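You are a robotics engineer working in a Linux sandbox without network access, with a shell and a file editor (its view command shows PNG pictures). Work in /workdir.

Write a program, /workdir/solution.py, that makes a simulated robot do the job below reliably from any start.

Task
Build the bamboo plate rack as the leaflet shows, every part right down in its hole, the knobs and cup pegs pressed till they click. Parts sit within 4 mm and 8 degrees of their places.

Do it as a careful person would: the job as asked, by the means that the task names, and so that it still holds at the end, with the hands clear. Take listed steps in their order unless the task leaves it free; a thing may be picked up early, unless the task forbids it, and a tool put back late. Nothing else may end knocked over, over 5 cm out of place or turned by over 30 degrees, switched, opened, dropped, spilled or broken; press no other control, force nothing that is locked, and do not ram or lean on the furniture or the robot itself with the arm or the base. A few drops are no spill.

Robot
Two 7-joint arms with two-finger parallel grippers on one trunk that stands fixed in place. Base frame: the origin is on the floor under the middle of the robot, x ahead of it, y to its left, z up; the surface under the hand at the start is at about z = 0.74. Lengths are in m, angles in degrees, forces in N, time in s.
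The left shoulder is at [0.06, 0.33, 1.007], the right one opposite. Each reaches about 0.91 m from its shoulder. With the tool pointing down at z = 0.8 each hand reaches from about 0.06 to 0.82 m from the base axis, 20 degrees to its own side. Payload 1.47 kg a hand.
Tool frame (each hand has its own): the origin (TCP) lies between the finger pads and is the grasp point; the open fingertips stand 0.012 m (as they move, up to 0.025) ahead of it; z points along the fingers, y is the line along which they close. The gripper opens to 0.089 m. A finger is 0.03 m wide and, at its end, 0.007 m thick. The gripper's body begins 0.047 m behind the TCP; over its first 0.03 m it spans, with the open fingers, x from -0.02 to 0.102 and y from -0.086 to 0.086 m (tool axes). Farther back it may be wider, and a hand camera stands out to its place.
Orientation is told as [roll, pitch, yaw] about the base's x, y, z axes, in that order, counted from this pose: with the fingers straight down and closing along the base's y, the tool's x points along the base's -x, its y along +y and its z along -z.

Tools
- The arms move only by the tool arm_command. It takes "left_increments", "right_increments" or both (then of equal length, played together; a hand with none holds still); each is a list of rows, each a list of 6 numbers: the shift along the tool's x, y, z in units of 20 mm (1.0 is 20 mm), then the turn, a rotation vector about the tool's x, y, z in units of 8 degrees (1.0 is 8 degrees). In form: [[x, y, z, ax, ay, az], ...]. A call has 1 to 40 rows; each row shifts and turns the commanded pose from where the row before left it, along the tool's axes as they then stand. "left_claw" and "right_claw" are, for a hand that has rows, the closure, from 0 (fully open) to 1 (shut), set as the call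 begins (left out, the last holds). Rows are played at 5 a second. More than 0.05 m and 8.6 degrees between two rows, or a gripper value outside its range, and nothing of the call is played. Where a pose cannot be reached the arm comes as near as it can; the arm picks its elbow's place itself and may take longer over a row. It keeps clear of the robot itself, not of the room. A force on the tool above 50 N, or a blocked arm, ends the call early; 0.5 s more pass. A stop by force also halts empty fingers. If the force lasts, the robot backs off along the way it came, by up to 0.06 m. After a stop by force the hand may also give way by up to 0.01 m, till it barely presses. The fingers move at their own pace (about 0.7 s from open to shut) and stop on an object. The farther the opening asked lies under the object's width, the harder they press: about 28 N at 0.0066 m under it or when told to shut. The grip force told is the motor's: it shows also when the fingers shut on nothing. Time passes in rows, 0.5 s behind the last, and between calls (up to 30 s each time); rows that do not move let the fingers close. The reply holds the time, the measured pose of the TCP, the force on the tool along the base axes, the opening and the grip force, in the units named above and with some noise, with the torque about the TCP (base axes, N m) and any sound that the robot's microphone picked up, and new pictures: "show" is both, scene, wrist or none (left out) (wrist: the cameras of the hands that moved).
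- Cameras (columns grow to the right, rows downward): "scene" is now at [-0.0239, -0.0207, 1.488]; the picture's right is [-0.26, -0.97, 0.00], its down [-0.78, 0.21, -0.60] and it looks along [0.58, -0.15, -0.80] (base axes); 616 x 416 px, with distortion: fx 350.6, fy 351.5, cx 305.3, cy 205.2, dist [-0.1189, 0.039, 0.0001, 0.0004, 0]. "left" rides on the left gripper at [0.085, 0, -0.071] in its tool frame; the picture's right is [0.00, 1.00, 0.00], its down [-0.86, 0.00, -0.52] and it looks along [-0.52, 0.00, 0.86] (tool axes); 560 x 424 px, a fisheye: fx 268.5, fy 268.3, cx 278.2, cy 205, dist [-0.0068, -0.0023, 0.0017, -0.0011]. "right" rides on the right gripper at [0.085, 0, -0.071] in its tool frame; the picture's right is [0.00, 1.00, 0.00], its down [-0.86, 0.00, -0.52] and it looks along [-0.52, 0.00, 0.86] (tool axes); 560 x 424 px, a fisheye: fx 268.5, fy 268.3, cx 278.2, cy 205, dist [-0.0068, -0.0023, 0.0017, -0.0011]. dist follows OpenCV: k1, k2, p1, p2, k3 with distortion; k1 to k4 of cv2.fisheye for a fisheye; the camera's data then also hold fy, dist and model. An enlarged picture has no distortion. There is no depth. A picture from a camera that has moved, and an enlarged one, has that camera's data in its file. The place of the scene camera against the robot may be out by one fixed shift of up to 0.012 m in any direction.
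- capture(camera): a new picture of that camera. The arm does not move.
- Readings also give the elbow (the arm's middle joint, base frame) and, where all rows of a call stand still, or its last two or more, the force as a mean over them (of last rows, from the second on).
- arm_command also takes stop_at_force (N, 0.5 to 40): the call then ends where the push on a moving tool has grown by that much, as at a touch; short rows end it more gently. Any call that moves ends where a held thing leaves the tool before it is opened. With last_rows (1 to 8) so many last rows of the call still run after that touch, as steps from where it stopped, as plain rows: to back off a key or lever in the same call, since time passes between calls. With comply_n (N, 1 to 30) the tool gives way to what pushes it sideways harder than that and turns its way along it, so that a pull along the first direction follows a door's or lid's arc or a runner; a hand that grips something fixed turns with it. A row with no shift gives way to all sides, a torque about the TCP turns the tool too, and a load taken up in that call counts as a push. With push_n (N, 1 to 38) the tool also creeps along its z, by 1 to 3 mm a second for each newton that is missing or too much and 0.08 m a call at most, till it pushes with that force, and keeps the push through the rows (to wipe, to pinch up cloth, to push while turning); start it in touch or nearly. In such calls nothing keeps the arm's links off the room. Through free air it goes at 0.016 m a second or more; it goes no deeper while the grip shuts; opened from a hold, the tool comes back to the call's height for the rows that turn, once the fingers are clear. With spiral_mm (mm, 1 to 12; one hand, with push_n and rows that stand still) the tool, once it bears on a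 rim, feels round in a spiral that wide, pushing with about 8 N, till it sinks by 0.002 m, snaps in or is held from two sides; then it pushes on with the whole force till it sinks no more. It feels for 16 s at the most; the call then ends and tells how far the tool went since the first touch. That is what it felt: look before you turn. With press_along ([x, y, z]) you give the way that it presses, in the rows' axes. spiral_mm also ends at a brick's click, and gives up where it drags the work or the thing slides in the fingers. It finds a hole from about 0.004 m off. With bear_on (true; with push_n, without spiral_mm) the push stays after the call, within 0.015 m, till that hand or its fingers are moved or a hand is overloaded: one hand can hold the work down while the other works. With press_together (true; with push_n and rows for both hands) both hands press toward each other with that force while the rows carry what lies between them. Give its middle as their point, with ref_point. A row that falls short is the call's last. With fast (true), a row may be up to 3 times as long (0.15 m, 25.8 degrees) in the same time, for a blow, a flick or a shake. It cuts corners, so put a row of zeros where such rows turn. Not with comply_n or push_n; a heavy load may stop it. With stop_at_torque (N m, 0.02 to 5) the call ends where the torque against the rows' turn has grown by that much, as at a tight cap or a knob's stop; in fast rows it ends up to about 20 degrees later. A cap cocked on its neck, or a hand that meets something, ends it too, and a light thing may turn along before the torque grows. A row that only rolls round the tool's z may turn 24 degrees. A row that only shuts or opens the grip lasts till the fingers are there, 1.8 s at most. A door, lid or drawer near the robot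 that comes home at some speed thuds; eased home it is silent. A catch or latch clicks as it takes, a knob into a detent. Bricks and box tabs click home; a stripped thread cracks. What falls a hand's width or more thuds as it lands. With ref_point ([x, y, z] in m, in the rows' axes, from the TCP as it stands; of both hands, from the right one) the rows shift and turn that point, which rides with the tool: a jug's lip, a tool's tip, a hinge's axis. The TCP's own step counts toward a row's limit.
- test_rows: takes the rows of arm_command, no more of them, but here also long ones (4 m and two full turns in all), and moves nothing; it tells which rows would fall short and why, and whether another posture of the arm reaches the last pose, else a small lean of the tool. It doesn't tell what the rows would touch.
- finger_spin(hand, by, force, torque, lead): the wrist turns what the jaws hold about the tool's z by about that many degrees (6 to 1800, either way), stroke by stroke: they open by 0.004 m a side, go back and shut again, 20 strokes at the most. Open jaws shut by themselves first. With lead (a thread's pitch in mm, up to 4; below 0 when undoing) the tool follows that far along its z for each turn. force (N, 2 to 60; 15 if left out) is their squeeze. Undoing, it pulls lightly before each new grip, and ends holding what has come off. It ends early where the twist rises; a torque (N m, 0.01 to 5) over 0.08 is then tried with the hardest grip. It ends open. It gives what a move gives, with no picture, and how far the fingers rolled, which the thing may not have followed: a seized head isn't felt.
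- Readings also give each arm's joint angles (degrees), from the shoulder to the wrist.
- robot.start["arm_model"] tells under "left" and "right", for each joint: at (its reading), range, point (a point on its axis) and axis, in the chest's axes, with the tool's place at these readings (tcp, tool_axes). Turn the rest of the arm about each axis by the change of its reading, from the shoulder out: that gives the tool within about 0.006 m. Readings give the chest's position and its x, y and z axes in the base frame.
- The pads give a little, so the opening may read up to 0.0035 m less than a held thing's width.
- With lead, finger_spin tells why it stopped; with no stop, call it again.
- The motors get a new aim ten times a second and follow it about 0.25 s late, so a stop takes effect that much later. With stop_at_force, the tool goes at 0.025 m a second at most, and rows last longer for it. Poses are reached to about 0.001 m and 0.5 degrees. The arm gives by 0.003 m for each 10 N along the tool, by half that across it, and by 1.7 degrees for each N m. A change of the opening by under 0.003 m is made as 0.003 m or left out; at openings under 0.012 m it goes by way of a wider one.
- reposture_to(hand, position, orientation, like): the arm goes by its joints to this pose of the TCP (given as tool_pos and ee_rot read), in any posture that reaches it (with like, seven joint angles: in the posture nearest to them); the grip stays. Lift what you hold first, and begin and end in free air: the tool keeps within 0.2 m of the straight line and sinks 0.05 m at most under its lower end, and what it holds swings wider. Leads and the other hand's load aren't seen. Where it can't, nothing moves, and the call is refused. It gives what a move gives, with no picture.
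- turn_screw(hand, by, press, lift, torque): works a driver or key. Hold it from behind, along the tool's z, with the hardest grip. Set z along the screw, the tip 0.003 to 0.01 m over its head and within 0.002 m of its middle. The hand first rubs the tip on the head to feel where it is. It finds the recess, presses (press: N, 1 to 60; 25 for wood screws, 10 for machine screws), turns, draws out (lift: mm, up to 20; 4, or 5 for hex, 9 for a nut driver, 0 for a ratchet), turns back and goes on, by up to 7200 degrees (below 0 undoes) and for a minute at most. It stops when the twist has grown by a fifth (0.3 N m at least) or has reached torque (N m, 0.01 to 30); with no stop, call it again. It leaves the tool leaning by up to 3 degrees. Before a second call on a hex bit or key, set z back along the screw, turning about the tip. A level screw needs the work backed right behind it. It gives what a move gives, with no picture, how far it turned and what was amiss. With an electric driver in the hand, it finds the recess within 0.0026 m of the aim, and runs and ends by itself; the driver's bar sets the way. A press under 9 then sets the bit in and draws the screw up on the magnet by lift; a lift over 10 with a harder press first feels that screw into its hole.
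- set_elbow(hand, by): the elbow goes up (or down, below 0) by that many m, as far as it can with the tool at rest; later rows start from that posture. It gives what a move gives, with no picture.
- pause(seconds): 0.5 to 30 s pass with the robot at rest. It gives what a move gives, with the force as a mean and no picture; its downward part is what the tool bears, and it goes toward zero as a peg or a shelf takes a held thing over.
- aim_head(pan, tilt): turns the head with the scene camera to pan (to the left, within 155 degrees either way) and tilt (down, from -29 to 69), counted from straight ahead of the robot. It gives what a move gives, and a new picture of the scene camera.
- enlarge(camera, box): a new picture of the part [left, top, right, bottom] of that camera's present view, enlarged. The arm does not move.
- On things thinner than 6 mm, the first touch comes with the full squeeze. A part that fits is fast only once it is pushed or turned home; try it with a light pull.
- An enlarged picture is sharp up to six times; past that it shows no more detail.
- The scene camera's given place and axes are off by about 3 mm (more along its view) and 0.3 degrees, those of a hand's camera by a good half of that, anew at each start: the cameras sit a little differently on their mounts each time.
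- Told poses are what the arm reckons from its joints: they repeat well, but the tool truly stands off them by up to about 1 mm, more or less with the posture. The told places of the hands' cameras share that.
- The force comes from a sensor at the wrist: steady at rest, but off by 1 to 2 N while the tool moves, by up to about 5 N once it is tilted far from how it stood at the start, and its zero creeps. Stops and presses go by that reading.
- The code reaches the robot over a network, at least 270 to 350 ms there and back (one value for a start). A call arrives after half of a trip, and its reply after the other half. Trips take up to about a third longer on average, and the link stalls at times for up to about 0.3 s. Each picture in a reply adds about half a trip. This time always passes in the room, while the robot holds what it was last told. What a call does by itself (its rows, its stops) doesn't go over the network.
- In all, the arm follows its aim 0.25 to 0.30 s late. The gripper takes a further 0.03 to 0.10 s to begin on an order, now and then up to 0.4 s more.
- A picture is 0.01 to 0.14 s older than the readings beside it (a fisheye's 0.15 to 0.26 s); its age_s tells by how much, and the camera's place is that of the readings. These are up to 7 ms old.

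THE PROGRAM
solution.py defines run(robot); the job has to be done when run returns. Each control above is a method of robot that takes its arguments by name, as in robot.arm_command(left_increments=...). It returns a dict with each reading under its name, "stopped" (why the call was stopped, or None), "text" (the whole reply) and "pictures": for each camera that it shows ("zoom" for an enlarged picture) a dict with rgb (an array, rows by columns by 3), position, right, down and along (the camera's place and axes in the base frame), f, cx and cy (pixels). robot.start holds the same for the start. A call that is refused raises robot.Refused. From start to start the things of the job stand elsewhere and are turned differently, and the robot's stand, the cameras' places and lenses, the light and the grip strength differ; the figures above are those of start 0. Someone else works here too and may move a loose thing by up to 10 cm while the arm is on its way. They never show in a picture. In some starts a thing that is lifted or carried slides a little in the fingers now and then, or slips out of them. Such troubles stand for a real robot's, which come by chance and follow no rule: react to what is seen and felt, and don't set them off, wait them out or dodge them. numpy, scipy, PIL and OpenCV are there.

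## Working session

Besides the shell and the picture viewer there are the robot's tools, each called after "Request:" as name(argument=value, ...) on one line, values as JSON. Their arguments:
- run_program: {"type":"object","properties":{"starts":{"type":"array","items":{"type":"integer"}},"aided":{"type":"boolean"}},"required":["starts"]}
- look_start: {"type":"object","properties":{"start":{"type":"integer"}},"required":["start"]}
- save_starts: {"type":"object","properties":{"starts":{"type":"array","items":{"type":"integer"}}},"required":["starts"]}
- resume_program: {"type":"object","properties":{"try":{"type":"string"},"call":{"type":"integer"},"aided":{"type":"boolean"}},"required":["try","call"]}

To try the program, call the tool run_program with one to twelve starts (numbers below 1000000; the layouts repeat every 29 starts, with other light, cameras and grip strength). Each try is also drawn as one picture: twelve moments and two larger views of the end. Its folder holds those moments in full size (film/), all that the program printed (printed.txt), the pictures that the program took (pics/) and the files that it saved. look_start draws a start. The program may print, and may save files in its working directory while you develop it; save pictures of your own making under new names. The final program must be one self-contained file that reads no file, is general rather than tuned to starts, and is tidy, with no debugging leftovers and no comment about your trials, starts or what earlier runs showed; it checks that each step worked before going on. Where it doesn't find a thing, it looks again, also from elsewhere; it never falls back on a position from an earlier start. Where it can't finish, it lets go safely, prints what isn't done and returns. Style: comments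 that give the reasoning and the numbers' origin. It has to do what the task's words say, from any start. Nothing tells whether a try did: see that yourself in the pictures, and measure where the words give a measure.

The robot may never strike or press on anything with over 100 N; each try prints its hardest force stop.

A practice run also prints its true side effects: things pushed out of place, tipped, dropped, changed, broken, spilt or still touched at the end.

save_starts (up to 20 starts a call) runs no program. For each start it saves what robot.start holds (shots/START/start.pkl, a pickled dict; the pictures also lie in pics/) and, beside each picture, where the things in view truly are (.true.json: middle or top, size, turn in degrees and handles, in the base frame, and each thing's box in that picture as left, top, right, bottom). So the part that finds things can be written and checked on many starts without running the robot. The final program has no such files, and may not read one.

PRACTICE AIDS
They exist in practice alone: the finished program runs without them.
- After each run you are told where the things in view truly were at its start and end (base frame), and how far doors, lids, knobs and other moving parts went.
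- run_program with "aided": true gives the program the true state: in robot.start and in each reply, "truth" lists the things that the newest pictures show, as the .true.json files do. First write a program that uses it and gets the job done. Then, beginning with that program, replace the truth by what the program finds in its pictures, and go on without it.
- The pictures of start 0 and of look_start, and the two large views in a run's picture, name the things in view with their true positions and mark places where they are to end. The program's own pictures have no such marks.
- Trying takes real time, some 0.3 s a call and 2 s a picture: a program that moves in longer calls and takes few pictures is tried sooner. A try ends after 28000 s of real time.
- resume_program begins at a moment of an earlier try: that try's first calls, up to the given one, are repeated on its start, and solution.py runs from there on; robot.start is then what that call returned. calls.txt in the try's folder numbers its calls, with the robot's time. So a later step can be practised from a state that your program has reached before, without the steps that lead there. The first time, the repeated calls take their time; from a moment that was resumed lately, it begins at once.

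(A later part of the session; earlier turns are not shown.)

```bash
cd /workdir; sed -n 520,849p src/d_job.py
```

```text
        for hand, grip, turn in product(self.hands, grips, part.kind.turns):
            # The fingers feel for what a fallen part lies on, so they need no room there.
            T = moved(part.pose @ turn @ grip.pose, z=4 * MM * part.lies)
            if T[2, 2] > -np.cos(50 * DEG):
                continue
            # They come down 18 mm wider than the part, or in a tight spot 5 mm wider.
            cost, opening = min((dislike + strain(hand, T, rise_over(part, T, opening), opening, balls), opening)
                                for dislike, opening in ((0, grip.width + 18 * MM), (3, grip.width + 5 * MM)))
            if cost < np.inf and lift[:2].any():
                cost = max(cost, *(strain(hand, moved(T, *share * lift), 0, grip.width, balls) for share in (0.5, 1)))
            if cost < np.inf:
                crossing = np.clip(-5 * hand.sign * part.pose[1, 3], -0.5, 1)      # each arm keeps to its side
                failed = sum(np.linalg.norm((T - miss)[:3, 3]) < 7 * MM and abs(T[:3, 1] @ miss[:3, 1]) > 0.9
                             for miss in part.misses)
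                yield Plan(cost + crossing + 5 * failed, hand, part, grip, turn, opening)

    def has_way(self, plan):
        _, hand, part, grip, turn, opening = plan
        T = part.pose @ turn @ grip.pose
        return self.route(hand, moved(T, z=rise_over(part, T, opening)), max(hand.opening, opening))

    def plans(self, part, seat):
        rests = {}
        for plan in self.takes(part, part.kind.grips):
            key = plan.hand, id(plan.grip)
            if key not in rests:
                rests[key] = min(self.seat_strains(plan.hand, seat, part, plan.grip))
            if rests[key] < np.inf:
                yield plan._replace(cost=plan.cost + plan.grip.cost + rests[key])

    def choose(self, seat):
        """The easiest plan to which the way is clear. Of like parts the two nearest come first,
        so that the camera needn't look past the others."""
        parts = [t for t in self.things if t.kind is seat.kind and t.seat is None]
        parts = [t for t in parts if t.astray] or sorted(parts, key=lambda t: t.pose[0, 3])
        for some in (parts[:2], parts[2:]):
            plans = sorted((plan for part in some for plan in self.plans(part, seat)), key=lambda plan: plan.cost)
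            plan = next(filter(self.has_way, plans[:12]), None)
            if plan:
                return plan
        raise Trouble(f"no hand reaches both a {seat.kind.name} and its seat", parts[0])

    def sight(self, hand, part):
        """Measures a part, as it stands on the bench or in its stand, in an enlarged picture."""
        reach, has_front = 12 * MM, len(part.kind.turns) == 2
        view = hand.zoom(extent(part.pose, part.balls, reach))
        view.hidden = self.hider(hand, part, part.parent, floor=part.pose[2, 3] + part.sunk - 0.5 * MM)
        fit = Fit([view], part.kind.outline, part.pose,
                  (5 * MM, 5 * MM, 0.3 * MM, 0.15 * DEG, 0.15 * DEG, 4 * DEG * has_front),
                  {0: reach, 1: reach, **({5: 5 * DEG} if has_front else {})})
        if fit.support < 0.5:
            raise Trouble(f"the {part.name} isn't where it was", part)
        if part.parent is not None:       # the stand is where its parts are
            part.parent.pose = level(fit.pose @ inv(part.local), TABLE)
        part.pose = fit.pose

    def take(self, plan):
        _, hand, part, grip, turn, opening = plan
        goal, lift = part.pose @ turn @ grip.pose, self.way_out(part)
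        rise = rise_over(part, goal, opening)
        self.travel(hand, moved(goal, z=rise), opening)
        if not part.lies:                 # else it has just been measured
            self.sight(hand, part)
        goal = part.pose @ turn @ grip.pose
        hand.move(moved(goal, z=rise - 8 * MM), step=10 * MM)
        touched = hand.feel(moved(goal, z=-3 * MM), 3) if part.lies else hand.feel(goal, 5, step=5 * MM)
        before, hand.width = hand.now, grip.width
        blocked = touched and before[2, 3] > goal[2, 3] + 2 * MM * part.lies
        if not blocked:
            hand.grip(0)
        if blocked or not hand.holds():
            part.misses.append(goal)
            hand.grip(opening)
            hand.move(moved(goal, z=rise), step=10 * MM)
            raise Trouble(f"the fingers {'were stopped short of' if blocked else 'missed'} the {part.name}", part)
        # The pads centre the part between them; along them it stays where it stood.
        offset = (inv(before) @ goal)[:3, 3] * [1, 0, 1]
        hand.load, hand.held, hand.source = part, pose(*offset) @ inv(grip.pose), moved(part.pose @ turn, *lift)
        hand.move(moved(hand.aim, *lift), step=6 * MM)
        return hand

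    # ---- a part that has fallen over ----

    def clearings(self, part, lean):
        """Poses of the part at that lean, in up to three places with room round them."""
        balls, turn = self.obstacles(part), pose(yaw=90 * DEG * (part.kind is HOOPS))
        T = pose(pitch=lean) @ turn @ pose(z=-part.kind.shape.height / 2 * (lean > 60 * DEG))
        T = moved(T, z=TABLE - bottom(T, part.balls))

        def room(own):                    # the bench reaches 35 mm past the things on it; a hoop may overhang
            outside = (own[:, :2] @ self.ground[:, :2].T + self.ground[:, 2]).max()
            return min(gap_between(own, balls), (0.055 if part.kind is HOOPS else 0.035) - outside)

        places = [level(self.frame.pose, 0) @ pose(x, y) for x in span(-0.16, 0, 0.02) for y in span(-0.3, 0.3, 0.025)]
        poses, used = [], []
        for place in sorted(places, key=lambda place: -room(np.array([[*place[:2, 3], TABLE, 0]]))):
            if len(used) < 3 and all(np.linalg.norm(place - other) > 0.06 for other in used):
                turned = [place @ pose(yaw=yaw * DEG) @ T for yaw in range(0, 360, 15)]
                turned = [option for option in turned if room(placed_balls(option, part.balls)) > 20 * MM]
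                poses, used = poses + turned, used + [place] * bool(turned)
        return poses

    def plan_righting(self, part, seat):
        """The plan to take a lying part and the pose to set it down in: upright if any grip
        allows that, else lying as it is but where it is easy to take again."""
        (grips, lean), balls = RIGHTING[part.kind], self.obstacles(part)

        def strain_at(stop, hand, grip):
            return strain(hand, moved(stop @ grip.pose, z=5 * MM), 25 * MM, grip.width + 18 * MM, balls)

        def onward(hand, grip):           # the hand that stands a hoop up goes on to the seat with it
            if part.kind is not HOOPS or grip.cost == np.inf:
                return grip.cost
            return grip.cost + min(self.seat_strains(hand, seat, part, grip._replace(pose=rolls(grip.pose)[-1])))

        def options():
            takes = sorted(self.takes(part, grips), key=lambda plan: plan.cost)
            upright = sorted(((plan.cost + onward(plan.hand, plan.grip), plan) for plan in takes), key=itemgetter(0))
            stops = self.clearings(part, lean * DEG)
            yield [(cost + strain_at(stop, plan.hand, plan.grip), plan, stop)
                   for cost, plan in upright[:16] if cost < np.inf for stop in stops]
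            seconds = [(hand, grip) for hand in self.hands for grip in grips if not grip.cost]
            seconds = [second for second in seconds if onward(*second) < np.inf]
            stops = [(stop, min((strain_at(stop, *second) for second in seconds), default=np.inf))
                     for stop in self.clearings(part, 90 * DEG)]
            yield [(plan.cost + later + strain_at(stop, plan.hand, plan.grip), plan, stop)
                   for plan in takes[:16] for stop, later in stops if later < np.inf]

        for some in options():
            for cost, plan, stop in sorted(some, key=itemgetter(0)):
                if cost < np.inf and self.has_way(plan):
                    return plan, stop
        raise Trouble(f"no hand reaches the fallen {part.name}", part)

    def stand_up(self, part, seat):
        plan, stop = self.plan_righting(part, seat)
        hand = self.take(plan)
        goal = stop @ inv(hand.held)
        try:
            self.travel(hand, moved(goal, z=25 * MM))
        except Trouble:
            if hand.load is not None:
                self.put_back(hand)
            raise
        hand.feel(moved(goal, z=-10 * MM), 3)
        if part.kind is HOOPS and lean_of(stop) < 45 * DEG:
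            self.roll_round_bar(hand)
        else:
            self.let_go(hand)
            self.find_fallen(part)

    def roll_round_bar(self, hand):
        """A hoop can't stand by itself. So while its feet are pressed on the bench, the hand rolls
        round its bar. The pads' friction draws the bar up to 5 mm deeper between them, and the
        hand sinks as much."""
        part, hoop = hand.load, hand.aim @ hand.held
        goals = [moved(hoop @ grip, z=-(4 + k / 3) * MM) for k, grip in enumerate(rolls(inv(hand.held)))]
        for k in range(0, len(goals), 4):
            hand.move(*goals[k:k + 4], step=2 * MM)
            hand.raise_elbow()
        hand.held = inv(hand.now) @ hoop
        hand.move(moved(hand.aim, z=30 * MM), step=6 * MM, settle=2)
        part.pose, hand.source = hoop, hand.aim @ hand.held

    # ---- putting it in ----

    def fit_in_hand(self, hand, views, floor=0.0):
        """Measures how the part sits between the fingers.

        It may have slid along them by some millimetres, and a hoop may have rolled about its
        bar, so fits are begun all along that way. One of them takes the place of the plain fit
        only if it lies on clearly sharper edges; the newest picture counts most.
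        """
        kind, T = hand.load.kind, views[-1].told @ inv(hand.mount)
        views = [view.as_from(views[-1], self.hider(hand, hand.load, floor=floor)) for view in views]
        axes, roll = T @ pose(z=15 * MM), {3: 4 * DEG} if kind is HOOPS else {}
        sigma = (0.7 * MM, 0.3 * MM, 2 * MM, (2 if roll else 0.4) * DEG, 2 * DEG, 0.3 * DEG)
        fits = [Fit(views, kind.outline, T @ hand.held, [0.3 * MM] * 3 + [0.3 * DEG] * 3, axes=axes)]
        fits += [Fit(views, kind.outline, T @ pose(z=slide) @ hand.held, sigma,
                     {0: 3 * MM, 2: 1.5 * MM, 4: 5 * DEG, **roll}, axes) for slide in span(-9 * MM, 9 * MM, 3 * MM)]
        best = max(fits, key=lambda fit: 0.015 * (fit is fits[0])
                   + np.average([fit.contrast(view) for view in views], weights=range(1, len(views) + 1)))
        hand.held = inv(T) @ best.pose

    def aim_at_seat(self, hand, seat, turn):
        """Looks from two heights at the part in the hand and at the holes round its seat."""
        kind, parent, local = seat
        holes = Holes(frame_holes() + [(*POT_SEAT, 0, 26 * MM)]) if parent is self.frame else RAILS.outline
        if kind is RAILS:                 # the rail hides the back bar, so go by the hoops' holes
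            area = np.array([[0.01, 0.08, 0], [0.01, -0.08, 0], [-0.07, 0, 0]])
        else:
            area = np.vstack([ring(*local[:2, 3], local[2, 3] + kind.depth, 0.03, 8),
                              holes.points[np.linalg.norm(holes.points[:, :2] - local[:2, 3], axis=1) < 0.075]])
        area, views = apply(parent.pose, area), []
        for height in (25 * MM, 0):
            self.travel(hand, moved(parent.pose @ local @ turn @ inv(hand.held), z=kind.depth + kind.hover + height))
            views.append(hand.zoom(np.vstack([area, extent(hand.now @ hand.held, hand.load.balls, 6 * MM)])))
            views[-1].hidden = self.hider(hand, parent, self.frame)
        self.fit_in_hand(hand, views)
        fit = Fit(views, holes, level(parent.pose, parent.pose[2, 3]),
                  (3 * MM, 3 * MM, 0.4 * MM, 0.1 * DEG, 0.1 * DEG, 0.5 * DEG),
                  {0: 7 * MM, 1: 7 * MM}, axes=pose(*area.mean(axis=0)))
        if fit.support < 0.5:
            raise Trouble("the rack isn't where it was", self.frame)
        parent.pose = fit.pose

    def put(self, hand, seat):
        """Feels the held part into its seat and lets go; tells whether it was felt to be home."""
        part, kind = hand.load, seat.kind
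        turn = kind.turns[np.argmin(self.seat_strains(hand, seat, part, Grip(inv(hand.held), hand.width)))]

        def goal(height=0.0):
            return moved(seat.parent.pose @ seat.local @ turn @ inv(hand.held), z=height)

        def gap():
            return hand.now[2, 3] - goal()[2, 3]

        for attempt in range(3):
            self.aim_at_seat(hand, seat, turn)
            hand.clicked = False
            hand.move(goal(kind.depth + 8 * MM), step=6 * MM, settle=1)
            hand.feel(goal(-16 * MM), 9)
            # A spiral may tip a tall part in the fingers, so that gets a second look first.
            if gap() > (3 * MM if kind is HOOPS else kind.catch) and (attempt or kind is HOOPS):
                hand.spiral((3 + attempt) * MM)
            if kind is PEGS and gap() < kind.catch:
                hand.press(goal(), 20, lambda: hand.clicked or gap() < -1.5 * MM)
            if kind.clicks and not hand.clicked:      # it may have slid up the fingers instead
                view = hand.zoom(extent(hand.now @ hand.held, part.balls, 6 * MM))
                self.fit_in_hand(hand, [view], floor=seat.parent.pose[2, 3] + RAIL.height - MM)
            if hand.clicked and kind.clicks or gap() < kind.catch:
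                break
            hand.move(moved(hand.aim, z=kind.depth + kind.hover - gap()), step=4 * MM)
        else:
            raise Trouble(f"the {kind.name} doesn't go in")
        felt_home = hand.clicked if kind.clicks else abs(gap()) < 2 * MM
        part.stand_in(seat.parent, seat.local @ turn, kind.depth)
        part.seat, part.astray, hand.load, opening = seat, False, None, hand.width + 10 * MM
        hand.grip(opening)
        hand.move(goal(rise_over(part, goal(), opening)), step=12 * MM, settle=3)
        return felt_home

    def stands(self, hand, part):
        """Whether a new picture shows the part in its seat. Its play lets it lean by up to 4 degrees."""
        kind, view = part.kind, hand.zoom(extent(part.pose, part.balls, 6 * MM))
        rim = part.pose @ pose(z=0 if kind in (RAILS, KNOBS) else kind.depth)
        view.hidden = self.hider(hand, part, part.parent, self.frame, floor=rim[2, 3] - 0.5 * MM)
        leans = {POSTS: (3, 4), HOOPS: (3,), PEGS: (3, 4)}.get(kind, ())
        fit = Fit([view], kind.outline, part.pose, (MM, MM, MM, 2 * DEG, 2 * DEG, 0.3 * DEG),
                  {k: 4 * DEG for k in leans} or {0: 2 * MM, 1: 2 * MM}, axes=rim)
        if fit.support > 0.5 and kind is not RAILS:
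            part.pose = fit.pose
        return fit.support > 0.5

    def push_home(self, part):
        """Presses a part down with the fingertips, and hears or feels whether it is then home.

        The pads alone hold only about 14 N along a part, and a knob's snap takes more.
        """
        kind, balls = part.kind, self.obstacles(part, part.parent)
        seated = part.parent.pose @ part.seat.local
        top = level(part.pose @ pose(z=kind.shape.height), seated[2, 3] + kind.shape.height)

        def cost(hand, T):                # the hand that is there already has just measured the part
            way = untwist(inv(hand.aim) @ T)
            return (strain(hand, moved(T, z=MM), kind.depth + 20 * MM, kind.spread, balls)
                    + 6 * np.linalg.norm(way[:3]) + 0.3 * np.linalg.norm(way[3:]))

        hand, goal = min(((h, top @ turn @ push) for h in self.hands for push in kind.pushes for turn in kind.turns),
                         key=lambda option: cost(*option))
        above = moved(goal, z=kind.depth + 8 * MM)
        self.travel(hand, moved(above, z=12 * MM), kind.spread)
        hand.grip(kind.spread)
        hand.clicked = False
        if hand.feel(moved(goal, z=-10 * MM), 4):
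            hand.press(goal, 35 if kind.clicks else 12, lambda: kind.clicks and hand.clicked)
        height = hand.now[2, 3] - goal[2, 3]
        hand.move(above, step=6 * MM)
        # The fingertips give, so a part that is home reads up to 3 mm low.
        if not (kind.clicks and hand.clicked or -6 * MM < height < 2 * MM):
            part.come_loose(level(part.pose, seated[2, 3] + max(height, 0)), max(kind.depth - height, 0))
            raise Trouble(f"the {kind.name} isn't right down")

    # ---- the end ----

    def let_go(self, hand):
        part, hand.load = hand.load, None
        part.pose = hand.aim @ hand.held
        hand.grip(hand.width + 10 * MM)
        back = hand.aim @ pose(z=-25 * MM)            # a leaning part slides off the lower finger
        hand.move(back, moved(back, z=rise_over(part, back, hand.opening)), step=8 * MM)

    def put_back(self, hand):
        """Sets a held part down where it was taken from, or else right below."""
        part = hand.load
        try:
            self.travel(hand, hand.source @ inv(hand.held))
        except Trouble:
            pass
        hand.feel(moved(hand.aim, z=TABLE - 5 * MM - bottom(hand.aim @ hand.held, part.balls)), 5)
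        self.let_go(hand)

    def clear_hands(self):
        for hand in self.hands:
            if hand.load is not None:
                self.put_back(hand)
        for hand in self.hands:
            self.go(hand, self.rest(hand))


def run(robot):
    job, done = Job(robot), 0
    seats = job.seats()
    try:
        job.survey()
        for hand in (job.right, job.left):
            job.persist(job.calibrate, hand)
        for seat in seats:
            job.persist(job.fill, seat)
            done += 1
    except (Trouble, robot.Refused) as trouble:
        print(f"Stopped: {trouble}.")
    try:
        job.clear_hands()
    except (Trouble, robot.Refused) as trouble:
        print(f"The hands aren't clear: {trouble}.")
    if done < len(seats):
        print("Not fitted:", ", ".join(seat.kind.name for seat in seats[done:]))
    else:
        print("The rack is built.")
```

```bash
cd /workdir; cat src/a_geometry.py; cat build.py; cat dev/wrap.py; cat dev/sub.py; cat tr.sh
```

```text
"""Builds the bamboo plate rack: posts, cup rail, knobs, cup pegs, plate hoops and spoon pot.

The hands' cameras first find every thing roughly by its colour and shape. For each part the
program then picks the hand and the grip that clear the other things best, measures the part
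in an enlarged picture and takes it. Over the seat it measures the part in the fingers and the
holes below in the same pictures, so that the camera's own errors cancel, and feels the part in.
A part counts as done when touch, a picture and, for knobs and pegs, the click all say so.
"""

import copy
from collections import namedtuple
from itertools import product
from operator import itemgetter

import cv2
import numpy as np
from scipy.optimize import differential_evolution, least_squares
from scipy.spatial import ConvexHull
from scipy.spatial.distance import cdist
from scipy.spatial.transform import Rotation

MM = 0.001
DEG = np.pi / 180
TABLE = 0.74                 # height of the bench, from the task's description


# ----------------------------------------------------------------------------
# Poses are 4 x 4 matrices in the base frame.
# ----------------------------------------------------------------------------

def pose(x=0.0, y=0.0, z=0.0, yaw=0.0, pitch=0.0, roll=0.0):
    T = np.eye(4)
    T[:3, :3] = Rotation.from_euler("xyz", [roll, pitch, yaw]).as_matrix()
    T[:3, 3] = x, y, z
    return T


def twist(d):
    """The pose made of a shift d[:3] and a rotation vector d[3:]."""
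    T = np.eye(4)
    T[:3, :3] = Rotation.from_rotvec(d[3:]).as_matrix()
    T[:3, 3] = d[:3]
    return T


def untwist(T):
    return np.r_[T[:3, 3], Rotation.from_matrix(T[:3, :3]).as_rotvec()]


def inv(T):
    return np.linalg.inv(T)


def apply(T, points):
    return np.asarray(points) @ T[:3, :3].T + T[:3, 3]


def moved(T, x=0.0, y=0.0, z=0.0):
    """T shifted along the base axes."""
    return pose(x, y, z) @ T


def yaw_of(T):
    return np.arctan2(T[1, 0], T[0, 0])


def lean_of(T):
    """Angle between the pose's z axis and the vertical."""
    return np.arccos(np.clip(T[2, 2], -1, 1))


def unit(v):
    return v / np.maximum(np.linalg.norm(v, axis=-1, keepdims=True), 1e-12)


def span(a, b, step):
    """Points from a to b, both included, at most `step` apart."""
    a, b = np.asarray(a, float), np.asarray(b, float)
    return np.linspace(a, b, int(np.ceil(np.linalg.norm(b - a) / step - 1e-9)) + 1)


def ring(x, y, z, radius, count):
    a = np.arange(count) * 2 * np.pi / count
    return np.c_[x + radius * np.cos(a), y + radius * np.sin(a), np.full(count, z)]


def chain(a, b, radius):
    """Balls (x, y, z, radius) that fill a rod from a to b."""
    centres = span(a, b, max(radius, 5 * MM))
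    return np.c_[centres, np.full(len(centres), radius)]


def block(low, high):
    """Small balls that fill a box with those corners, in mm."""
    steps = [span((a + 2) * MM, (b - 2) * MM, 6 * MM) for a, b in zip(low, high)]
    return np.stack(np.meshgrid(*steps, [3 * MM]), axis=-1).reshape(-1, 4)


def placed_balls(T, balls):
    return np.c_[apply(T, balls[:, :3]), balls[:, 3]]


def bottom(T, balls):
    """Height of the lowest point of the balls at pose T."""
    return (apply(T, balls[:, :3])[:, 2] - balls[:, 3]).min()


def gap_between(some, others):
    """The least gap between two sets of balls."""
    return (cdist(some[:, :3], others[:, :3]) - some[:, 3:] - others[:, 3]).min(initial=np.inf)


def headroom(some, others):
    """The least gap as some balls are lifted straight up past those others that are over them."""
    reach = some[:, 3:] + others[:, 3]
    return np.min(cdist(some[:, :2], others[:, :2]) - reach, where=others[:, 2] > some[:, 2:3] + reach, initial=np.inf)


def extent(T, balls, margin):
    """Points that enclose the balls at pose T."""
    return np.vstack([apply(T, balls[:, :3]) + way * (balls[:, 3:] + margin) for way in np.r_[np.eye(3), -np.eye(3)]])


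# ----------------------------------------------------------------------------
# Shapes. Each gives `balls`, which stand for it in collision checks, and
# `outline(eye)`: points of the edges seen from `eye`, with their outward
# normals and their tangents. All sizes were measured in enlarged pictures.
# ----------------------------------------------------------------------------

class Turned:
    """A solid of revolution about z, from its profile [(z, radius), ...] in mm."""

    def __init__(self, profile, look):
        self.look = look
        self.z, self.r = np.array(profile, float).T * MM
        self.height = self.z[-1]
        corners = np.c_[np.r_[0, self.r, 0], np.r_[self.z[0], self.z, self.z[-1]]]
        steps = np.diff(corners, axis=0)
        slopes = np.arctan2(-steps[:, 0], steps[:, 1])     # elevation of each face's normal
        samples = []
        for i, slope in enumerate(slopes):
            samples += [(*p, slope) for p in span(corners[i], corners[i + 1], MM)]
            if i + 1 < len(slopes) and slopes[i + 1] > slope:   # a convex corner has a fan of normals
                samples += [(*corners[i + 1], s) for s in span(slope, slopes[i + 1], 0.25 * DEG)]
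        self.samples = np.array(samples)
        z = span(self.r[1], self.height - self.r[-2], 5 * MM)
        self.balls = np.c_[0 * z, 0 * z, z, np.interp(z, self.z, self.r) + 0.5 * MM]

    def outline(self, eye):
        # The surface is seen edge-on where its normal is square to the line of sight.
        r, z, slope = self.samples.T
        reach, bearing = np.hypot(eye[0], eye[1]) + 1e-9, np.arctan2(eye[1], eye[0])
        cosine = (r + np.tan(slope) * (z - eye[2])) / reach
        seen = np.abs(cosine) < 1
        a = bearing + np.r_[np.arccos(cosine[seen]), -np.arccos(cosine[seen])]
        r, z, slope = np.tile(self.samples[seen].T, 2)
        points = np.c_[r * np.cos(a), r * np.sin(a), z]
        normals = np.c_[np.cos(slope) * np.cos(a), np.cos(slope) * np.sin(a), np.sin(slope)]
        sight = unit(eye - points)
        probe = points[:, None] + sight[:, None] * np.linspace(-0.06, 0.06, 60)[:, None]
        solid = np.interp(probe[..., 2], self.z, self.r, left=-1, right=-1)
        free = (np.hypot(probe[..., 0], probe[..., 1]) > solid - 0.2 * MM).all(axis=1)
        return points[free], normals[free], np.cross(normals, sight)[free]


class Hoop:
    """A U of 8 mm rod in the x-z plane, feet at z = 0, legs 80 mm apart."""

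    look = "wood"
    radius, half, bar, bend = 4 * MM, 40 * MM, 89 * MM, 18 * MM
    height = bar + radius

    def __init__(self):
        a = span(0, 90 * DEG, 4 * DEG)
        side = np.vstack([
            span([self.half, 0, 5 * MM], [self.half, 0, self.bar - self.bend], MM)[:-1],
            np.c_[self.half - self.bend * (1 - np.cos(a)), 0 * a, self.bar - self.bend * (1 - np.sin(a))],
            span([self.half - self.bend, 0, self.bar], [0, 0, self.bar], MM)[1:-1]])
        self.axis = np.vstack([side, side[::-1] * [-1, 1, 1]])
        self.along = unit(np.gradient(self.axis, axis=0))
        self.balls = np.c_[self.axis[::5], np.full(len(self.axis[::5]), self.radius + 0.5 * MM)]
        self.foot = Turned([(0, 3), (1, 4), (12, 4)], "wood")

    def outline(self, eye):
        toward = eye - self.axis
        toward -= self.along * (toward * self.along).sum(axis=1, keepdims=True)
        sine = np.minimum(self.radius / np.linalg.norm(toward, axis=1, keepdims=True), 1)
        sideways = np.cross(self.along, unit(toward)) * np.sqrt(1 - sine ** 2)
        normals = [sine * unit(toward) + s * sideways for s in (1, -1)]
        points = [self.axis + self.radius * n for n in normals]
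        for x in (self.half, -self.half):
            p, n, _ = self.foot.outline(eye - [x, 0, 0])
            points.append(p[p[:, 2] < 5 * MM] + [x, 0, 0])
            normals.append(n[p[:, 2] < 5 * MM])
        points, normals = np.vstack(points), np.vstack(normals)
        sight = unit(eye - points)
        gap = np.linalg.norm(np.cross(self.axis[None, ::2] - points[:, None], sight[:, None]), axis=2)
        free = gap.min(axis=1) > self.radius - 0.3 * MM
        return points[free], normals[free], np.cross(normals, sight)[free]


class Holes:
    """The rims of round holes [(x, y, z, radius), ...] in level faces."""

    look = "hole"

    def __init__(self, holes):
        self.points = np.vstack([ring(*h, int(h[3] * 8000)) for h in holes])
        self.normals = np.vstack([ring(0, 0, 0, 1, int(h[3] * 8000)) for h in holes])

    def outline(self, eye):
        seen = self.points[:, 2] < eye[2]
        return self.points[seen], self.normals[seen], np.cross(self.normals[seen], [0, 0, 1])


POST = Turned([(0, 8), (1, 9), (109.7, 9), (110, 8.7), (110.01, 5), (132.5, 5), (134, 3.7)], "wood")
POST_SHOULDER = 110 * MM     # the rail rests here
PEG = Turned([(0, 4), (1, 5), (11, 5), (11.01, 7), (61, 7), (67, 8.5), (73, 7.5), (76, 0.3)], "wood")
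KNOB = Turned([(0, 11.7), (0.3, 12), (12, 12), (12.01, 11.4), (17, 10.9), (20.5, 7.5), (22, 0.3)], "knob")
POT = Turned([(0, 24), (1, 25), (84, 25), (85, 24.5)], "pot")
HOOP = Hoop()

# The frame's origin is the middle of its top face; x points to its back bar, y to the left.
FRAME_TOP = TABLE + 36 * MM
POST_SEATS = [(72 * MM, y * MM) for y in (150, -150)]
HOOP_SEATS = [(-30 * MM, (146 - 36 * k) * MM) for k in range(7)]
POT_SEAT = (-30 * MM, -128 * MM)
FRAME_BALLS = np.vstack(
    [chain([x * MM, -0.16, -14 * MM], [x * MM, 0.16, -14 * MM], 15 * MM) for x in (-72, 10, 72)]
    + [chain([-0.078, y * MM, -14 * MM], [0.078, y * MM, -14 * MM], 15 * MM) for y in (-155, -128, 155)])
# Its wood more exactly: three bars, two low cross bars and the pot's block.
FRAME_WOOD = np.vstack([block((a, -170, -22), (b, 170, 0)) for a, b in ((-82, -58), (-2, 22), (56, 88))]
                       + [block((-93, y, -36), (93, y + 24, -20)) for y in (-170, 146)]
                       + [block((-58, -162, -22), (-2, -94, 0))])


class Rail:
    """The cup rail, 330 x 26 x 16 mm, along y, with its underside at z = 0."""

    look, height = "wood", 16 * MM
    post_holes = [(0, y * MM, 16 * MM, 5.7 * MM) for y in (150, -150)]
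    peg_holes = [(0, y * MM, 16 * MM, 5.5 * MM) for y in (93, 31, -31, -93)]
    balls = np.vstack([chain([x * MM, -0.158, 8 * MM], [x * MM, 0.158, 8 * MM], 8.5 * MM) for x in (-5, 5)])

    def outline(self, eye):
        # An edge shows where one of its two faces is turned to the eye and the other isn't.
        half, middle, edges = np.array([13, 165, 8]) * MM, np.array([0, 0, 8 * MM]), []
        for k, a, b in product(range(3), (-1, 1), (-1, 1)):
            along, one, other = np.roll(np.eye(3), -k, axis=0) * [[1], [a], [b]]
            if ((eye - middle - half * one) @ one > 0) != ((eye - middle - half * other) @ other > 0):
                corner = middle + half * (one + other)
                edges += [(p, one + other, along) for p in span(corner - half * along, corner + half * along, MM)]
        return np.array(edges).transpose(1, 0, 2)


RAIL = Rail()

# The two grey stands that the parts come in; origins in the middle, on the bench.
HOOP_SPOTS = [pose(40 * MM * k, 0, 4 * MM, yaw=90 * DEG) for k in range(-3, 4)]
POST_SPOTS = [pose(60 * MM, y * MM, 6 * MM) for y in (30, -30)]
PEG_SPOTS = [pose(x * MM, y * MM, 9 * MM) for x in (-60, 0) for y in (30, -30)]
STAND_TOP = 20 * MM
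PEG_STAND_BALLS = np.vstack([chain([-0.08, y, 0.012], [0.08, y, 0.012], 0.013) for y in span(-0.04, 0.04, 0.02)])
HOOP_STAND_BALLS = np.vstack([chain([-0.13, y, 0.008], [0.13, y, 0.008], 0.013) for y in span(-0.045, 0.045, 0.02)])

# The leaflet stands on the bench, 0.41 m wide and 0.32 m high, and leans back; origin: the middle
# of its foot. Its balls begin 3 mm before it and end 10 mm beside it, as it is found less exactly.
LEAFLET_LEAN = 14 * DEG
LEAFLET_BALLS = placed_balls(pose(pitch=LEAFLET_LEAN), np.array(
    [[0.017, y, z, 0.02] for y in span(-0.195, 0.195, 0.02) for z in span(0.02, 0.31, 0.02)]))
# Its base plate is 0.11 m deep, and the wall may begin right behind that.
WALL_BALLS = np.array([[0.11 + 0.1, y, z, 0.1] for y in span(-0.7, 0.6, 0.06) for z in span(0.03, 0.63, 0.06)])
"""build.py [until] [run step] -> development solution.py;  build.py final -> the plain program"""
import sys,pickle,base64,zlib,glob
src=''.join(open(f).read() for f in sorted(glob.glob('/workdir/src/*.py')))
a=sys.argv[1:]
if a[:1]==['final']:
    open('/workdir/solution.py','w').write(src);sys.exit()
until=int(a[0]) if a else 99;state='';base=0
if len(a)>1:
    run=sorted(glob.glob(f'/workdir/runs/{a[1]}*'))[0]
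    L=pickle.load(open(run+'/log.pkl','rb'));m=L['marks'][int(a[2])];base=m['call'];m['arm_model']=L['start'].get('arm_model') or pickle.load(open('/workdir/shots/0/start.pkl','rb'))['arm_model']
    if 'ground' not in m:
        exec(open('/workdir/dev/off.py').read(),g:={});m['ground']=g['offline'](a[1],min(L['marks'])).ground
    slip=int(__import__('os').environ.get('SLIP',0))
    if slip:
        import numpy as np
        i=slip-L['base']-1
        while not any(L['held'][i]): i-=1
        h=0 if L['held'][i][0] else 1;kind,held=L['held'][i][h];side=('left','right')[h]
        while L['held'][i-1][h]: i-=1
        m['slip']=(h,kind,held,L['log'][i-1][2][side+'_tool_pos']);base=slip
    state=base64.b64encode(zlib.compress(pickle.dumps(m))).decode();print('resume',run.split('/')[-1],'call',base)
open('/workdir/solution.py','w').write(src+f'\nUNTIL={until}\nBASE={base}\nSTATE={state!r}\n'+open('/workdir/dev/wrap.py').read()+f'\nDROPS={__import__("os").environ.get("DROPS","{}")}\n')


# ---- development harness (not part of the final program) ----
import pickle, re, os, base64, zlib, sys, traceback
class Logged:
    def __init__(self, robot):
        self.robot, self.start, self.log = robot, robot.start, []
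        self.Refused = robot.Refused; self.held = []; self.hands = []
        self.trace = open('trace.txt', 'w')
    def note(self, *a):
        print(*a, file=self.trace, flush=True)
    def __getattr__(self, name):
        def call(**k):
            r = getattr(self.robot, name)(**k)
            self.log.append((name, k, r)); self.held.append([None if h.load is None else (h.load.kind.name, h.held) for h in self.hands])
            side = 'left' if 'left_increments' in k or k.get('hand') == 'left' or k.get('camera') == 'left' else 'right'
            extra = [l for l in r['text'].split('\n') if not re.match(r'(left_|right_|time_s|chest|head pan|\w+ joints allow)', l)]
            o = {a: b for a, b in k.items() if not a.endswith('increments') and a not in ('position', 'orientation', 'like', 'hand')}
            if name in ('arm_command', 'reposture_to', 'pause', 'set_elbow'):
                self.note('%d t=%.1f %s n=%d' % (len(self.log) + BASE, r['time_s'], side[0], len(k.get(side + '_increments', []))), r[side + '_tool_pos'], r[side + '_ee_rot'], 'F', r[side + '_force'], 'w', r[side + '_width'], r[side + '_gripper_force'],
                          {a[-8:]: (round(b, 2) if isinstance(b, float) else b) for a, b in o.items()}, 'J', r[side + '_joint angles'], re.sub(r'the force on the tool changed.*?got', '', ' '.join(extra))[:260])
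            else:
                self.note(len(self.log) + BASE, name, o, ' '.join(extra)[:200] if name == 'test_rows' else '')
            return r
        return call
def overlay(fit,view=None,scale=1):
    view=view or fit.views[-1]
    im=np.clip(view.rgb,0,255).astype(np.uint8).copy()
    im=cv2.resize(im,None,fx=scale,fy=scale,interpolation=cv2.INTER_CUBIC) if scale!=1 else im
    _,px,_,_=fit.outline(view)
    for u,v in (px+0.5)*scale-0.5: cv2.circle(im,(int(round(u*16)),int(round(v*16))),12,(255,0,0),-1,cv2.LINE_AA,4)
    for vw,_,m,_ in fit.matches:
        if vw is view:
            for u,v in (m+0.5)*scale-0.5: cv2.circle(im,(int(round(u*16)),int(round(v*16))),12,(0,255,255),-1,cv2.LINE_AA,4)
    return im
def fmt(c): return '[%.2f %.2f %.2f | %.2f %.2f %.2f]'%(*(c[:3]/MM),*(c[3:]/DEG))
KINDS = {k.name: k for k in (POSTS, PEGS, KNOBS, POTS, RAILS, HOOPS)}
def snapshot(job):
    def thing(t):
        d = {k: v for k, v in t.__dict__.items() if k not in ('balls', 'finder', 'misses')}
        d['kind'] = t.kind and t.kind.name; d['parent'] = None if t.parent is None else job.things.index(t.parent)
        if t.kind: d['seat'] = next((i for i, s in enumerate(job.SEATS) if s is t.seat), None)
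        return d
    return dict(ground=job.ground, things=[thing(t) for t in job.things], hands=[dict(aim=h.aim, correction=h.correction, claw=h.claw, lens=h.lens, mount=h.mount) for h in job.hands])
def restore(job, s):
    job.add = lambda thing, views: (setattr(thing, "local", pose(*np.random.rand(3))), job.things.append(thing)); job.wide_views = lambda *a: []
    for h in job.hands: h.swing = lambda *a: None
    job.survey(); del job.add, job.wide_views
    for h in job.hands: del h.swing
    for t, d in zip(job.things, s['things']):
        t.local = d['local']; t.parent = None if d['parent'] is None else job.things[d['parent']]
        if t.kind:
            t.astray = d.get('astray', False); t.sunk = d['sunk']; t.seat = job.SEATS[d['seat']] if d.get('seat') is not None else (job.SEATS[0]._replace() if d.get('seated') else None)
    for h, d in zip(job.hands, s['hands']): h.__dict__.update(d)
    job.ground = s['ground'] if 'ground' in s else ConvexHull(np.vstack([apply(t.pose, t.balls[:, :3])[:, :2] for t in job.things if t is not job.leaflet])).equations
plain_run = run
def some_drops(*sets):
    def choose(robot):
        rng = np.random.default_rng(int(abs(robot.start['right_tool_pos'][1]) * 1e4) + sets[0][0])
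        return {k: rng.uniform(0.1, 0.9) for k in sets[rng.integers(len(sets))]}
    return choose
def run(robot):
    import time
    global Job
    state = pickle.loads(zlib.decompress(base64.b64decode(STATE))) if STATE else None
    if state: robot.start['pictures'] = {h: dict(d['lens'], rgb=np.zeros((2, 2, 3))) for h, d in zip(('left', 'right'), state['hands'])}
    if state: robot.start['arm_model'] = state['arm_model']
    R = Logged(robot); marks = {}; count = [0]; stats = []; falls = []; drops = dict(DROPS(robot) if callable(DROPS) else DROPS)
    init = Fit.__init__
    def show(self, who, t=0):
        count[0] += 1; name = 'fit_%03d_%d_%s' % (len(R.log) + BASE, count[0], who)
        R.note('   ', name, self.shape.look, fmt(self.change), 'sup %.2f sw %.2f n=%d' % (self.support, self.swell / MM, sum(len(m[1]) for m in self.matches)))
        cv2.imwrite(name + '.jpg', overlay(self)[::-1, ::-1, ::-1], [cv2.IMWRITE_JPEG_QUALITY, 88])
    recent = []
    def logged_fit(self, *a, **k):
        init(self, *a, **k); f = sys._getframe(1); who = f.f_code.co_name
        if who.startswith('<'): who = f.f_back.f_code.co_name
        if who in ('fit_in_hand', 'fit_fallen'): recent.append(self)
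        else: show(self, who)
        if who == 'stands' and self.support < 0.55: print('  stands %.2f' % self.support)
    Fit.__init__ = logged_fit
    arrive, spiral, press = Hand.arrive, Hand.spiral, Hand.press
    def logged_arrive(self, g):
        m = untwist(inv(g) @ self.now)
        if np.linalg.norm(m[:3]) > 1.2 * MM: R.note('      miss', fmt(m))
        arrive(self, g)
    def logged_spiral(self, w):
        z, t = self.now[2, 3], self.reply['time_s']; spiral(self, w)
        stats.append('sp%s%.0f/%.0fs' % (self.load.name[-4:] if self.load else '', (z - self.now[2, 3]) / MM, self.reply['time_s'] - t))
    Hand.arrive, Hand.spiral = logged_arrive, logged_spiral
    Plain = Job
    class Dev(Plain):
        def __init__(self, robot):
            Plain.__init__(self, robot); R.hands = self.hands; self.SEATS = Plain.seats(self)
        def seats(self): return self.SEATS
        def survey(self):
            if state and not hasattr(self, 'restoring'):
                self.restoring = True; restore(self, state)
                if 'slip' in state:
                    h, kind, held, at = state['slip']
                    for hand in self.hands: hand.aim = hand.now
                    part = min((t for t in self.things if t.name == kind and t.seat is None), key=lambda t: np.linalg.norm(t.pose[:2, 3] - at[:2]))
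                    part.come_loose(self.hands[h].now @ held); self.hands[h].claw = 1.0; self.find_fallen(part)
            else: Plain.survey(self)
        def fit_in_hand(self, hand, views, floor=0.0):
            old = hand.held; del recent[:]; Plain.fit_in_hand(self, hand, views, floor)
            T = views[-1].told @ inv(hand.mount); k = int(np.argmin([np.abs(f.pose - T @ hand.held).max() for f in recent]))
            show(recent[k], 'hand%d' % k); mid = [0, 0, hand.load.kind.shape.height / 2]
            d = (apply(hand.held, mid) - apply(old, mid)) / MM; R.note('      held change', np.round(d, 1), 'plain sup %.2f' % recent[0].support)
            if np.abs(d).max() > 2.5: stats.append('slid%s%s' % (hand.load.name[-4:], str(np.round(d).astype(int).tolist()).replace(' ', '')))
        def fit_fallen(self, part, views, region):
            del recent[:]; best = Plain.fit_fallen(self, part, views, region); mid = [0, 0, part.kind.shape.height / 2]
            def d(f): return '%s lean %.0f c%s s%.2f' % (np.round(apply(f.pose, mid), 4).tolist(), lean_of(f.pose) / DEG, [int(100 * f.contrast(v)) for v in views], f.support)
            R.note('   fallen', recent.index(best), d(best))
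            near = sorted(R.log[-1][2].get('truth') or [], key=lambda t: np.linalg.norm(t['centre'] - apply(best.pose, mid)))[:1]
            R.note('   truth', [(t['name'], t['centre'], t['tilt']) for t in near])
            ims = []
            for v in views:
                u, w = np.clip(v.project(apply(best.pose, mid)), 0, 559).astype(int); h = 280 if part.kind is RAILS else 130
                ims.append(cv2.resize(np.pad(overlay(best, v), ((h, h), (h, h), (0, 0)))[w:w + 2 * h, u:u + 2 * h], (400, 400)))
            cv2.imwrite('fallen_%03d.jpg' % (len(R.log) + BASE), np.hstack(ims)[..., ::-1])
            falls.append(dict(call=len(R.log) + BASE, state=snapshot(self), part=self.things.index(part), region=region, pose=best.pose))
            stats.append('f%s%.0f' % (part.name[-4:], lean_of(best.pose) / DEG) if best.support > 0.65 else 'f?')
            return best
        def plan_righting(self, part, seat):
            plan, stop = Plain.plan_righting(self, part, seat)
            R.note('   righting', plan.hand.side, 'cost %.1f' % plan.cost, 'lean at take %.0f' % (lean_of(part.pose @ plan.turn @ plan.grip.pose @ inv(tool())) / DEG), 'stop', np.round(stop[:3, 3], 3), '%.0f' % (lean_of(stop) / DEG))
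            return plan, stop
        def aim_at_seat(self, hand, seat, turn):
            share = drops.pop(next(i for i, s in enumerate(self.SEATS) if s is seat), None)
            if share is not None:
                goal = moved(seat.parent.pose @ seat.local @ turn @ inv(hand.held), z=seat.kind.depth + seat.kind.hover + 25 * MM)
                other = self.left if hand is self.right else self.right
                if np.linalg.norm((other.aim - self.rest(other))[:3, 3]) > 0.02: self.go(other, self.rest(other))
                stops = self.route(hand, goal, hand.opening); hand.move(stops[0][0])
                at = share * (len(stops) - 1); i = min(int(at), len(stops) - 2)
                for stop in stops[1:i + 1]: hand.swing(*stop)
                joints = stops[i][1] + (at - i) * (stops[i + 1][1] - stops[i][1]); hand.swing(hand.arm.forward(joints)[0], joints)
                hand.set_opening(hand.width + 12 * MM); hand.play(hand.rows([moved(hand.aim, *(stops[i + 1][0] - stops[i][0])[:3, 3] * 0.1)], 20 * MM) + [STILL] * 2)
            if getattr(self, 'last', None) is seat: stats.append('again' + seat.kind.name[-4:])
            self.last = seat; Plain.aim_at_seat(self, hand, seat, turn)
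        def push_home(self, part):
            if part.kind is not KNOBS: stats.append('push' + part.name[-4:])
            Plain.push_home(self, part)
        def find_again(self, thing, near=True):
            old = thing.pose; Plain.find_again(self, thing, near); print('  found', thing.name, np.round((thing.pose - old)[:2, 3] / MM))
        def persist(self, action, *a):
            if action.__name__ == 'calibrate':
                if not state:
                    Plain.persist(self, action, *a); R.note('correction', a[0].side, fmt(untwist(a[0].correction)))
                return
            k = next(i for i, s in enumerate(self.SEATS) if s is a[0])
            if state and k < state['step']: return
            marks[k] = dict(snapshot(self), call=len(R.log) + BASE, step=k)
            if k >= UNTIL: return
            R.note('==== step', k, a[0].kind.name, 'call', len(R.log) + BASE)
            dropped = k in drops; n = len(stats)
            try:
                Plain.persist(self, action, *a)
                if dropped: stats.append('OK%d' % k)
            except Trouble as e:
                if not dropped or k < 3: raise
                stats.append('LOST%d' % k); print('  lost:', e)
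                for h in self.hands:
                    if h.load: self.put_back(h)
                for t in self.things:
                    if t.astray: t.astray, t.seat, t.pose = False, self.SEATS[0]._replace(), moved(t.pose, z=-5 * (bottom(t.pose, t.balls) > 0.79))
    Job = Dev; tinit = Trouble.__init__
    def logged_trouble(self, *a):
        tinit(self, *a); R.note('!!!! TROUBLE', a[0])
        if 'truth' in robot.start: R.capture(camera='scene')
    Trouble.__init__ = logged_trouble
    globals()['print'] = lambda *a, **k: None if str(a[0]).startswith('Trying') and DROPS else __import__('builtins').print(*a, **k)
    try:
        plain_run(R)
    except Exception:
        print(traceback.format_exc().strip().split('\n')[-1][-200:]); R.note(traceback.format_exc())
    finally:
        print(' '.join(stats), 't=%.0f' % max(h.reply['time_s'] for h in R.hands))
        Fit.__init__, Hand.arrive, Hand.spiral, Job, Trouble.__init__ = init, arrive, spiral, Plain, tinit
        for n, k, r in R.log:
            for p in r.get('pictures', {}).values(): p['rgb'] = cv2.imencode('.jpg', np.asarray(p['rgb'], np.uint8), [cv2.IMWRITE_JPEG_QUALITY, 96])[1]
        pickle.dump(dict(start=robot.start, log=R.log, held=R.held, marks=marks, falls=falls, base=BASE, state=state, jpg=True), open('log.pkl', 'wb'))
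def sub(f,old,new,n=1):
    f='/workdir/'+f;s=open(f).read();assert s.count(old)>=1,(f,old);assert n==0 or s.count(old)==n,(f,old,s.count(old));open(f,'w').write(s.replace(old,new))
def between(f,a,b):
    s=open('/workdir/'+f).read();i=s.index(a);return s[i:s.index(b,i)]
A,B,C,D,W='src/a_geometry.py','src/b_vision.py','src/c_hand.py','src/d_job.py','dev/wrap.py'
#!/bin/bash
# tr.sh run [from] [to] [width]: trace without joints
d=$(ls -d /workdir/runs/$1* | head -1); sed -n "${2:-1},${3:-9999}p" $d/trace.txt | sed -E "s/ J \[[^]]*\]//; s/'(t_claw|t_claw|eft_claw|ght_claw)': /c/; s/stopped in row/STOP/; s/the force on the tool changed by as much as was asked; the command[^.]*\././; s/\{|\}|'//g; s/, /,/g" | cut -c1-${4:-200}
```

```bash
cd /workdir; ls runs | tail -14; d=$(ls -d runs/032*_18* runs/032*s18* 2>/dev/null | head -1); echo $d; ls runs | grep ^032
```

```text
030_start8
030_start9
031_start10
031_start11
031_start13
031_start3
031_start4
031_start6
031_start8
032_start1
032_start10
032_start11
032_start15
032_start18

032_start1
032_start10
032_start11
032_start15
032_start18
```

```bash
cd /workdir; tail -22 runs/032_start18/trace.txt | cut -c1-420; echo; grep -n "TROUBLE\|righting\|====" runs/032_start15/trace.txt | tail -22 | cut -c1-200
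```

```text
    fit_098_15_stands wood [-1.97 -0.27 0.71 | -0.14 1.33 0.00] sup 0.92 sw -0.04 n=259
==== step 2 cup rail call 98
99 t=209.9 r n=1 [0.5855, -0.1815, 0.9303] [0.0, -0.2, -14.3] F [-0.1, -0.4, 0.0] w 0.0285 0.1 {'ght_claw': 0.68} J [14.4, 16.1, 1.6, 102.7, -0.6, 60.9, -149.5] 
100 t=216.6 r n=0 [0.3257, -0.0421, 0.9311] [-0.2, 0.1, 91.7] F [0.2, -0.3, -0.1] w 0.0285 0.1 {} J [42.9, -12.5, 4.3, 136.4, 0.9, 56.0, 135.0] 
101 t=218.9 r n=7 [0.3259, -0.0419, 0.7963] [-0.2, 0.0, 91.7] F [0.2, -0.7, 0.0] w 0.0444 0.1 {'ght_claw': 0.5} J [41.7, 3.8, 5.6, 145.0, -1.0, 31.1, 136.4] 
102 enlarge {'camera': 'right', 'box': [126, 37, 426, 337]} 
    fit_102_16_sight hole [-1.23 4.01 0.08 | -0.04 0.00 -0.60] sup 0.93 sw -0.20 n=114
103 t=220.8 r n=1 [0.3245, -0.0384, 0.7884] [-0.2, 0.0, 91.0] F [0.0, -0.5, -0.3] w 0.0444 0.1 {'ght_claw': 0.5} J [42.0, 5.4, 5.7, 144.8, -1.4, 29.7, 137.9] 
104 t=222.8 r n=5 [0.3247, -0.0378, 0.7669] [-0.2, 0.0, 90.9] F [-0.1, -0.3, 0.3] w 0.0444 0.1 {'at_force': 5, 'ght_claw': 0.5} J [42.1, 9.2, 5.5, 144.9, -2.3, 25.8, 138.6] 
105 t=225.1 r n=3 [0.3246, -0.0379, 0.7668] [-0.2, 0.0, 91.0] F [0.1, -0.3, 0.8] w 0.0259 27.8 {'ght_claw': 1.0} J [42.1, 9.2, 5.5, 145.0, -2.3, 25.8, 138.6] 
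106 t=226.7 r n=3 [0.3246, -0.0375, 0.7821] [-0.2, 0.0, 91.0] F [0.1, -0.4, -1.0] w 0.0259 28.1 {'ght_claw': 1.0} J [42.0, 6.6, 5.8, 144.8, -1.7, 28.5, 138.3] 
107 t=227.9 r n=1 [0.3252, -0.0376, 0.8019] [-0.2, -0.1, 90.9] F [-0.1, -0.1, -0.2] w 0.02 3.0 {'ght_claw': 1.0} J [41.9, 3.3, 5.9, 144.4, -0.9, 32.1, 137.6] 
!!!! TROUBLE the cup rail has slipped out of the fingers
108 capture {'camera': 'scene'} 
109 t=229.5 r n=0 [0.3251, -0.0378, 0.8016] [-0.2, 0.0, 90.9] F [-0.1, -0.2, -0.2] w 0.0 21.3 {} J [41.9, 3.4, 5.9, 144.4, -0.9, 32.1, 137.6] stopped (right hand): the held thing left the tool; the commanded pose is now the measured one
      miss [-34.46 19.99 218.40 | 0.17 -0.13 -73.13]
!!!! TROUBLE the right hand fell short of its goal (stopped (right hand): the held thing left the tool; the commanded pose is now the measured one)
110 capture {'camera': 'scene'} 
111 t=231.7 l n=3 [0.3599, 0.4398, 1.08] [0.1, -0.2, 50.2] F [-0.2, -0.2, -0.1] w 0.0888 0.0 {'eft_claw': 0.0} J [-21.4, -31.0, 1.0, 127.0, 0.3, 83.9, -150.3] 
112 t=233.1 r n=2 [0.3248, -0.0378, 0.8412] [-0.3, 0.0, 90.9] F [-0.2, -0.4, -0.1] w 0.0 20.9 {'ght_claw': 1.0} J [41.7, -2.6, 6.2, 143.0, 0.2, 39.4, 136.8] 
113 t=239.8 r n=0 [0.3594, -0.4397, 1.0803] [0.2, 0.0, -50.3] F [-0.1, -0.4, 0.1] w 0.0 20.8 {} J [-17.5, -31.1, -2.0, 127.0, -0.9, 84.0, -148.8] 
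114 t=241.3 r n=3 [0.3595, -0.4396, 1.0802] [0.1, 0.0, -50.3] F [0.2, -0.3, 0.2] w 0.0 21.0 {'ght_claw': 1.0} J [-17.5, -31.0, -2.0, 127.0, -0.9, 84.0, -148.8] 

74:==== step 1 post call 56
88:!!!! TROUBLE the post has slipped out of the fingers
125:==== step 2 cup rail call 97
152:==== step 3 knob call 118
194:==== step 4 knob call 152
236:==== step 5 cup peg call 186
269:==== step 6 cup peg call 212
302:==== step 7 cup peg call 239
335:==== step 8 cup peg call 266
367:==== step 9 hoop call 292
381:!!!! TROUBLE the hoop has slipped out of the fingers
405:   righting left cost 2.1 lean at take 46 stop [ 0.349 -0.157  0.74 ] 0
421:!!!! TROUBLE the left arm can't reach its goal
423:   righting left cost 2.1 lean at take 46 stop [ 0.349 -0.157  0.74 ] 0
425:!!!! TROUBLE the left arm can't reach its goal
427:   righting left cost 2.1 lean at take 46 stop [ 0.349 -0.157  0.74 ] 0
430:!!!! TROUBLE the left arm can't reach its goal
432:   righting left cost 2.1 lean at take 46 stop [ 0.349 -0.157  0.74 ] 0
435:!!!! TROUBLE the left arm can't reach its goal
439:!!!! TROUBLE the left arm can't reach its goal
444:!!!! TROUBLE the left arm can't reach its goal
448:!!!! TROUBLE the left arm can't reach its goal
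```

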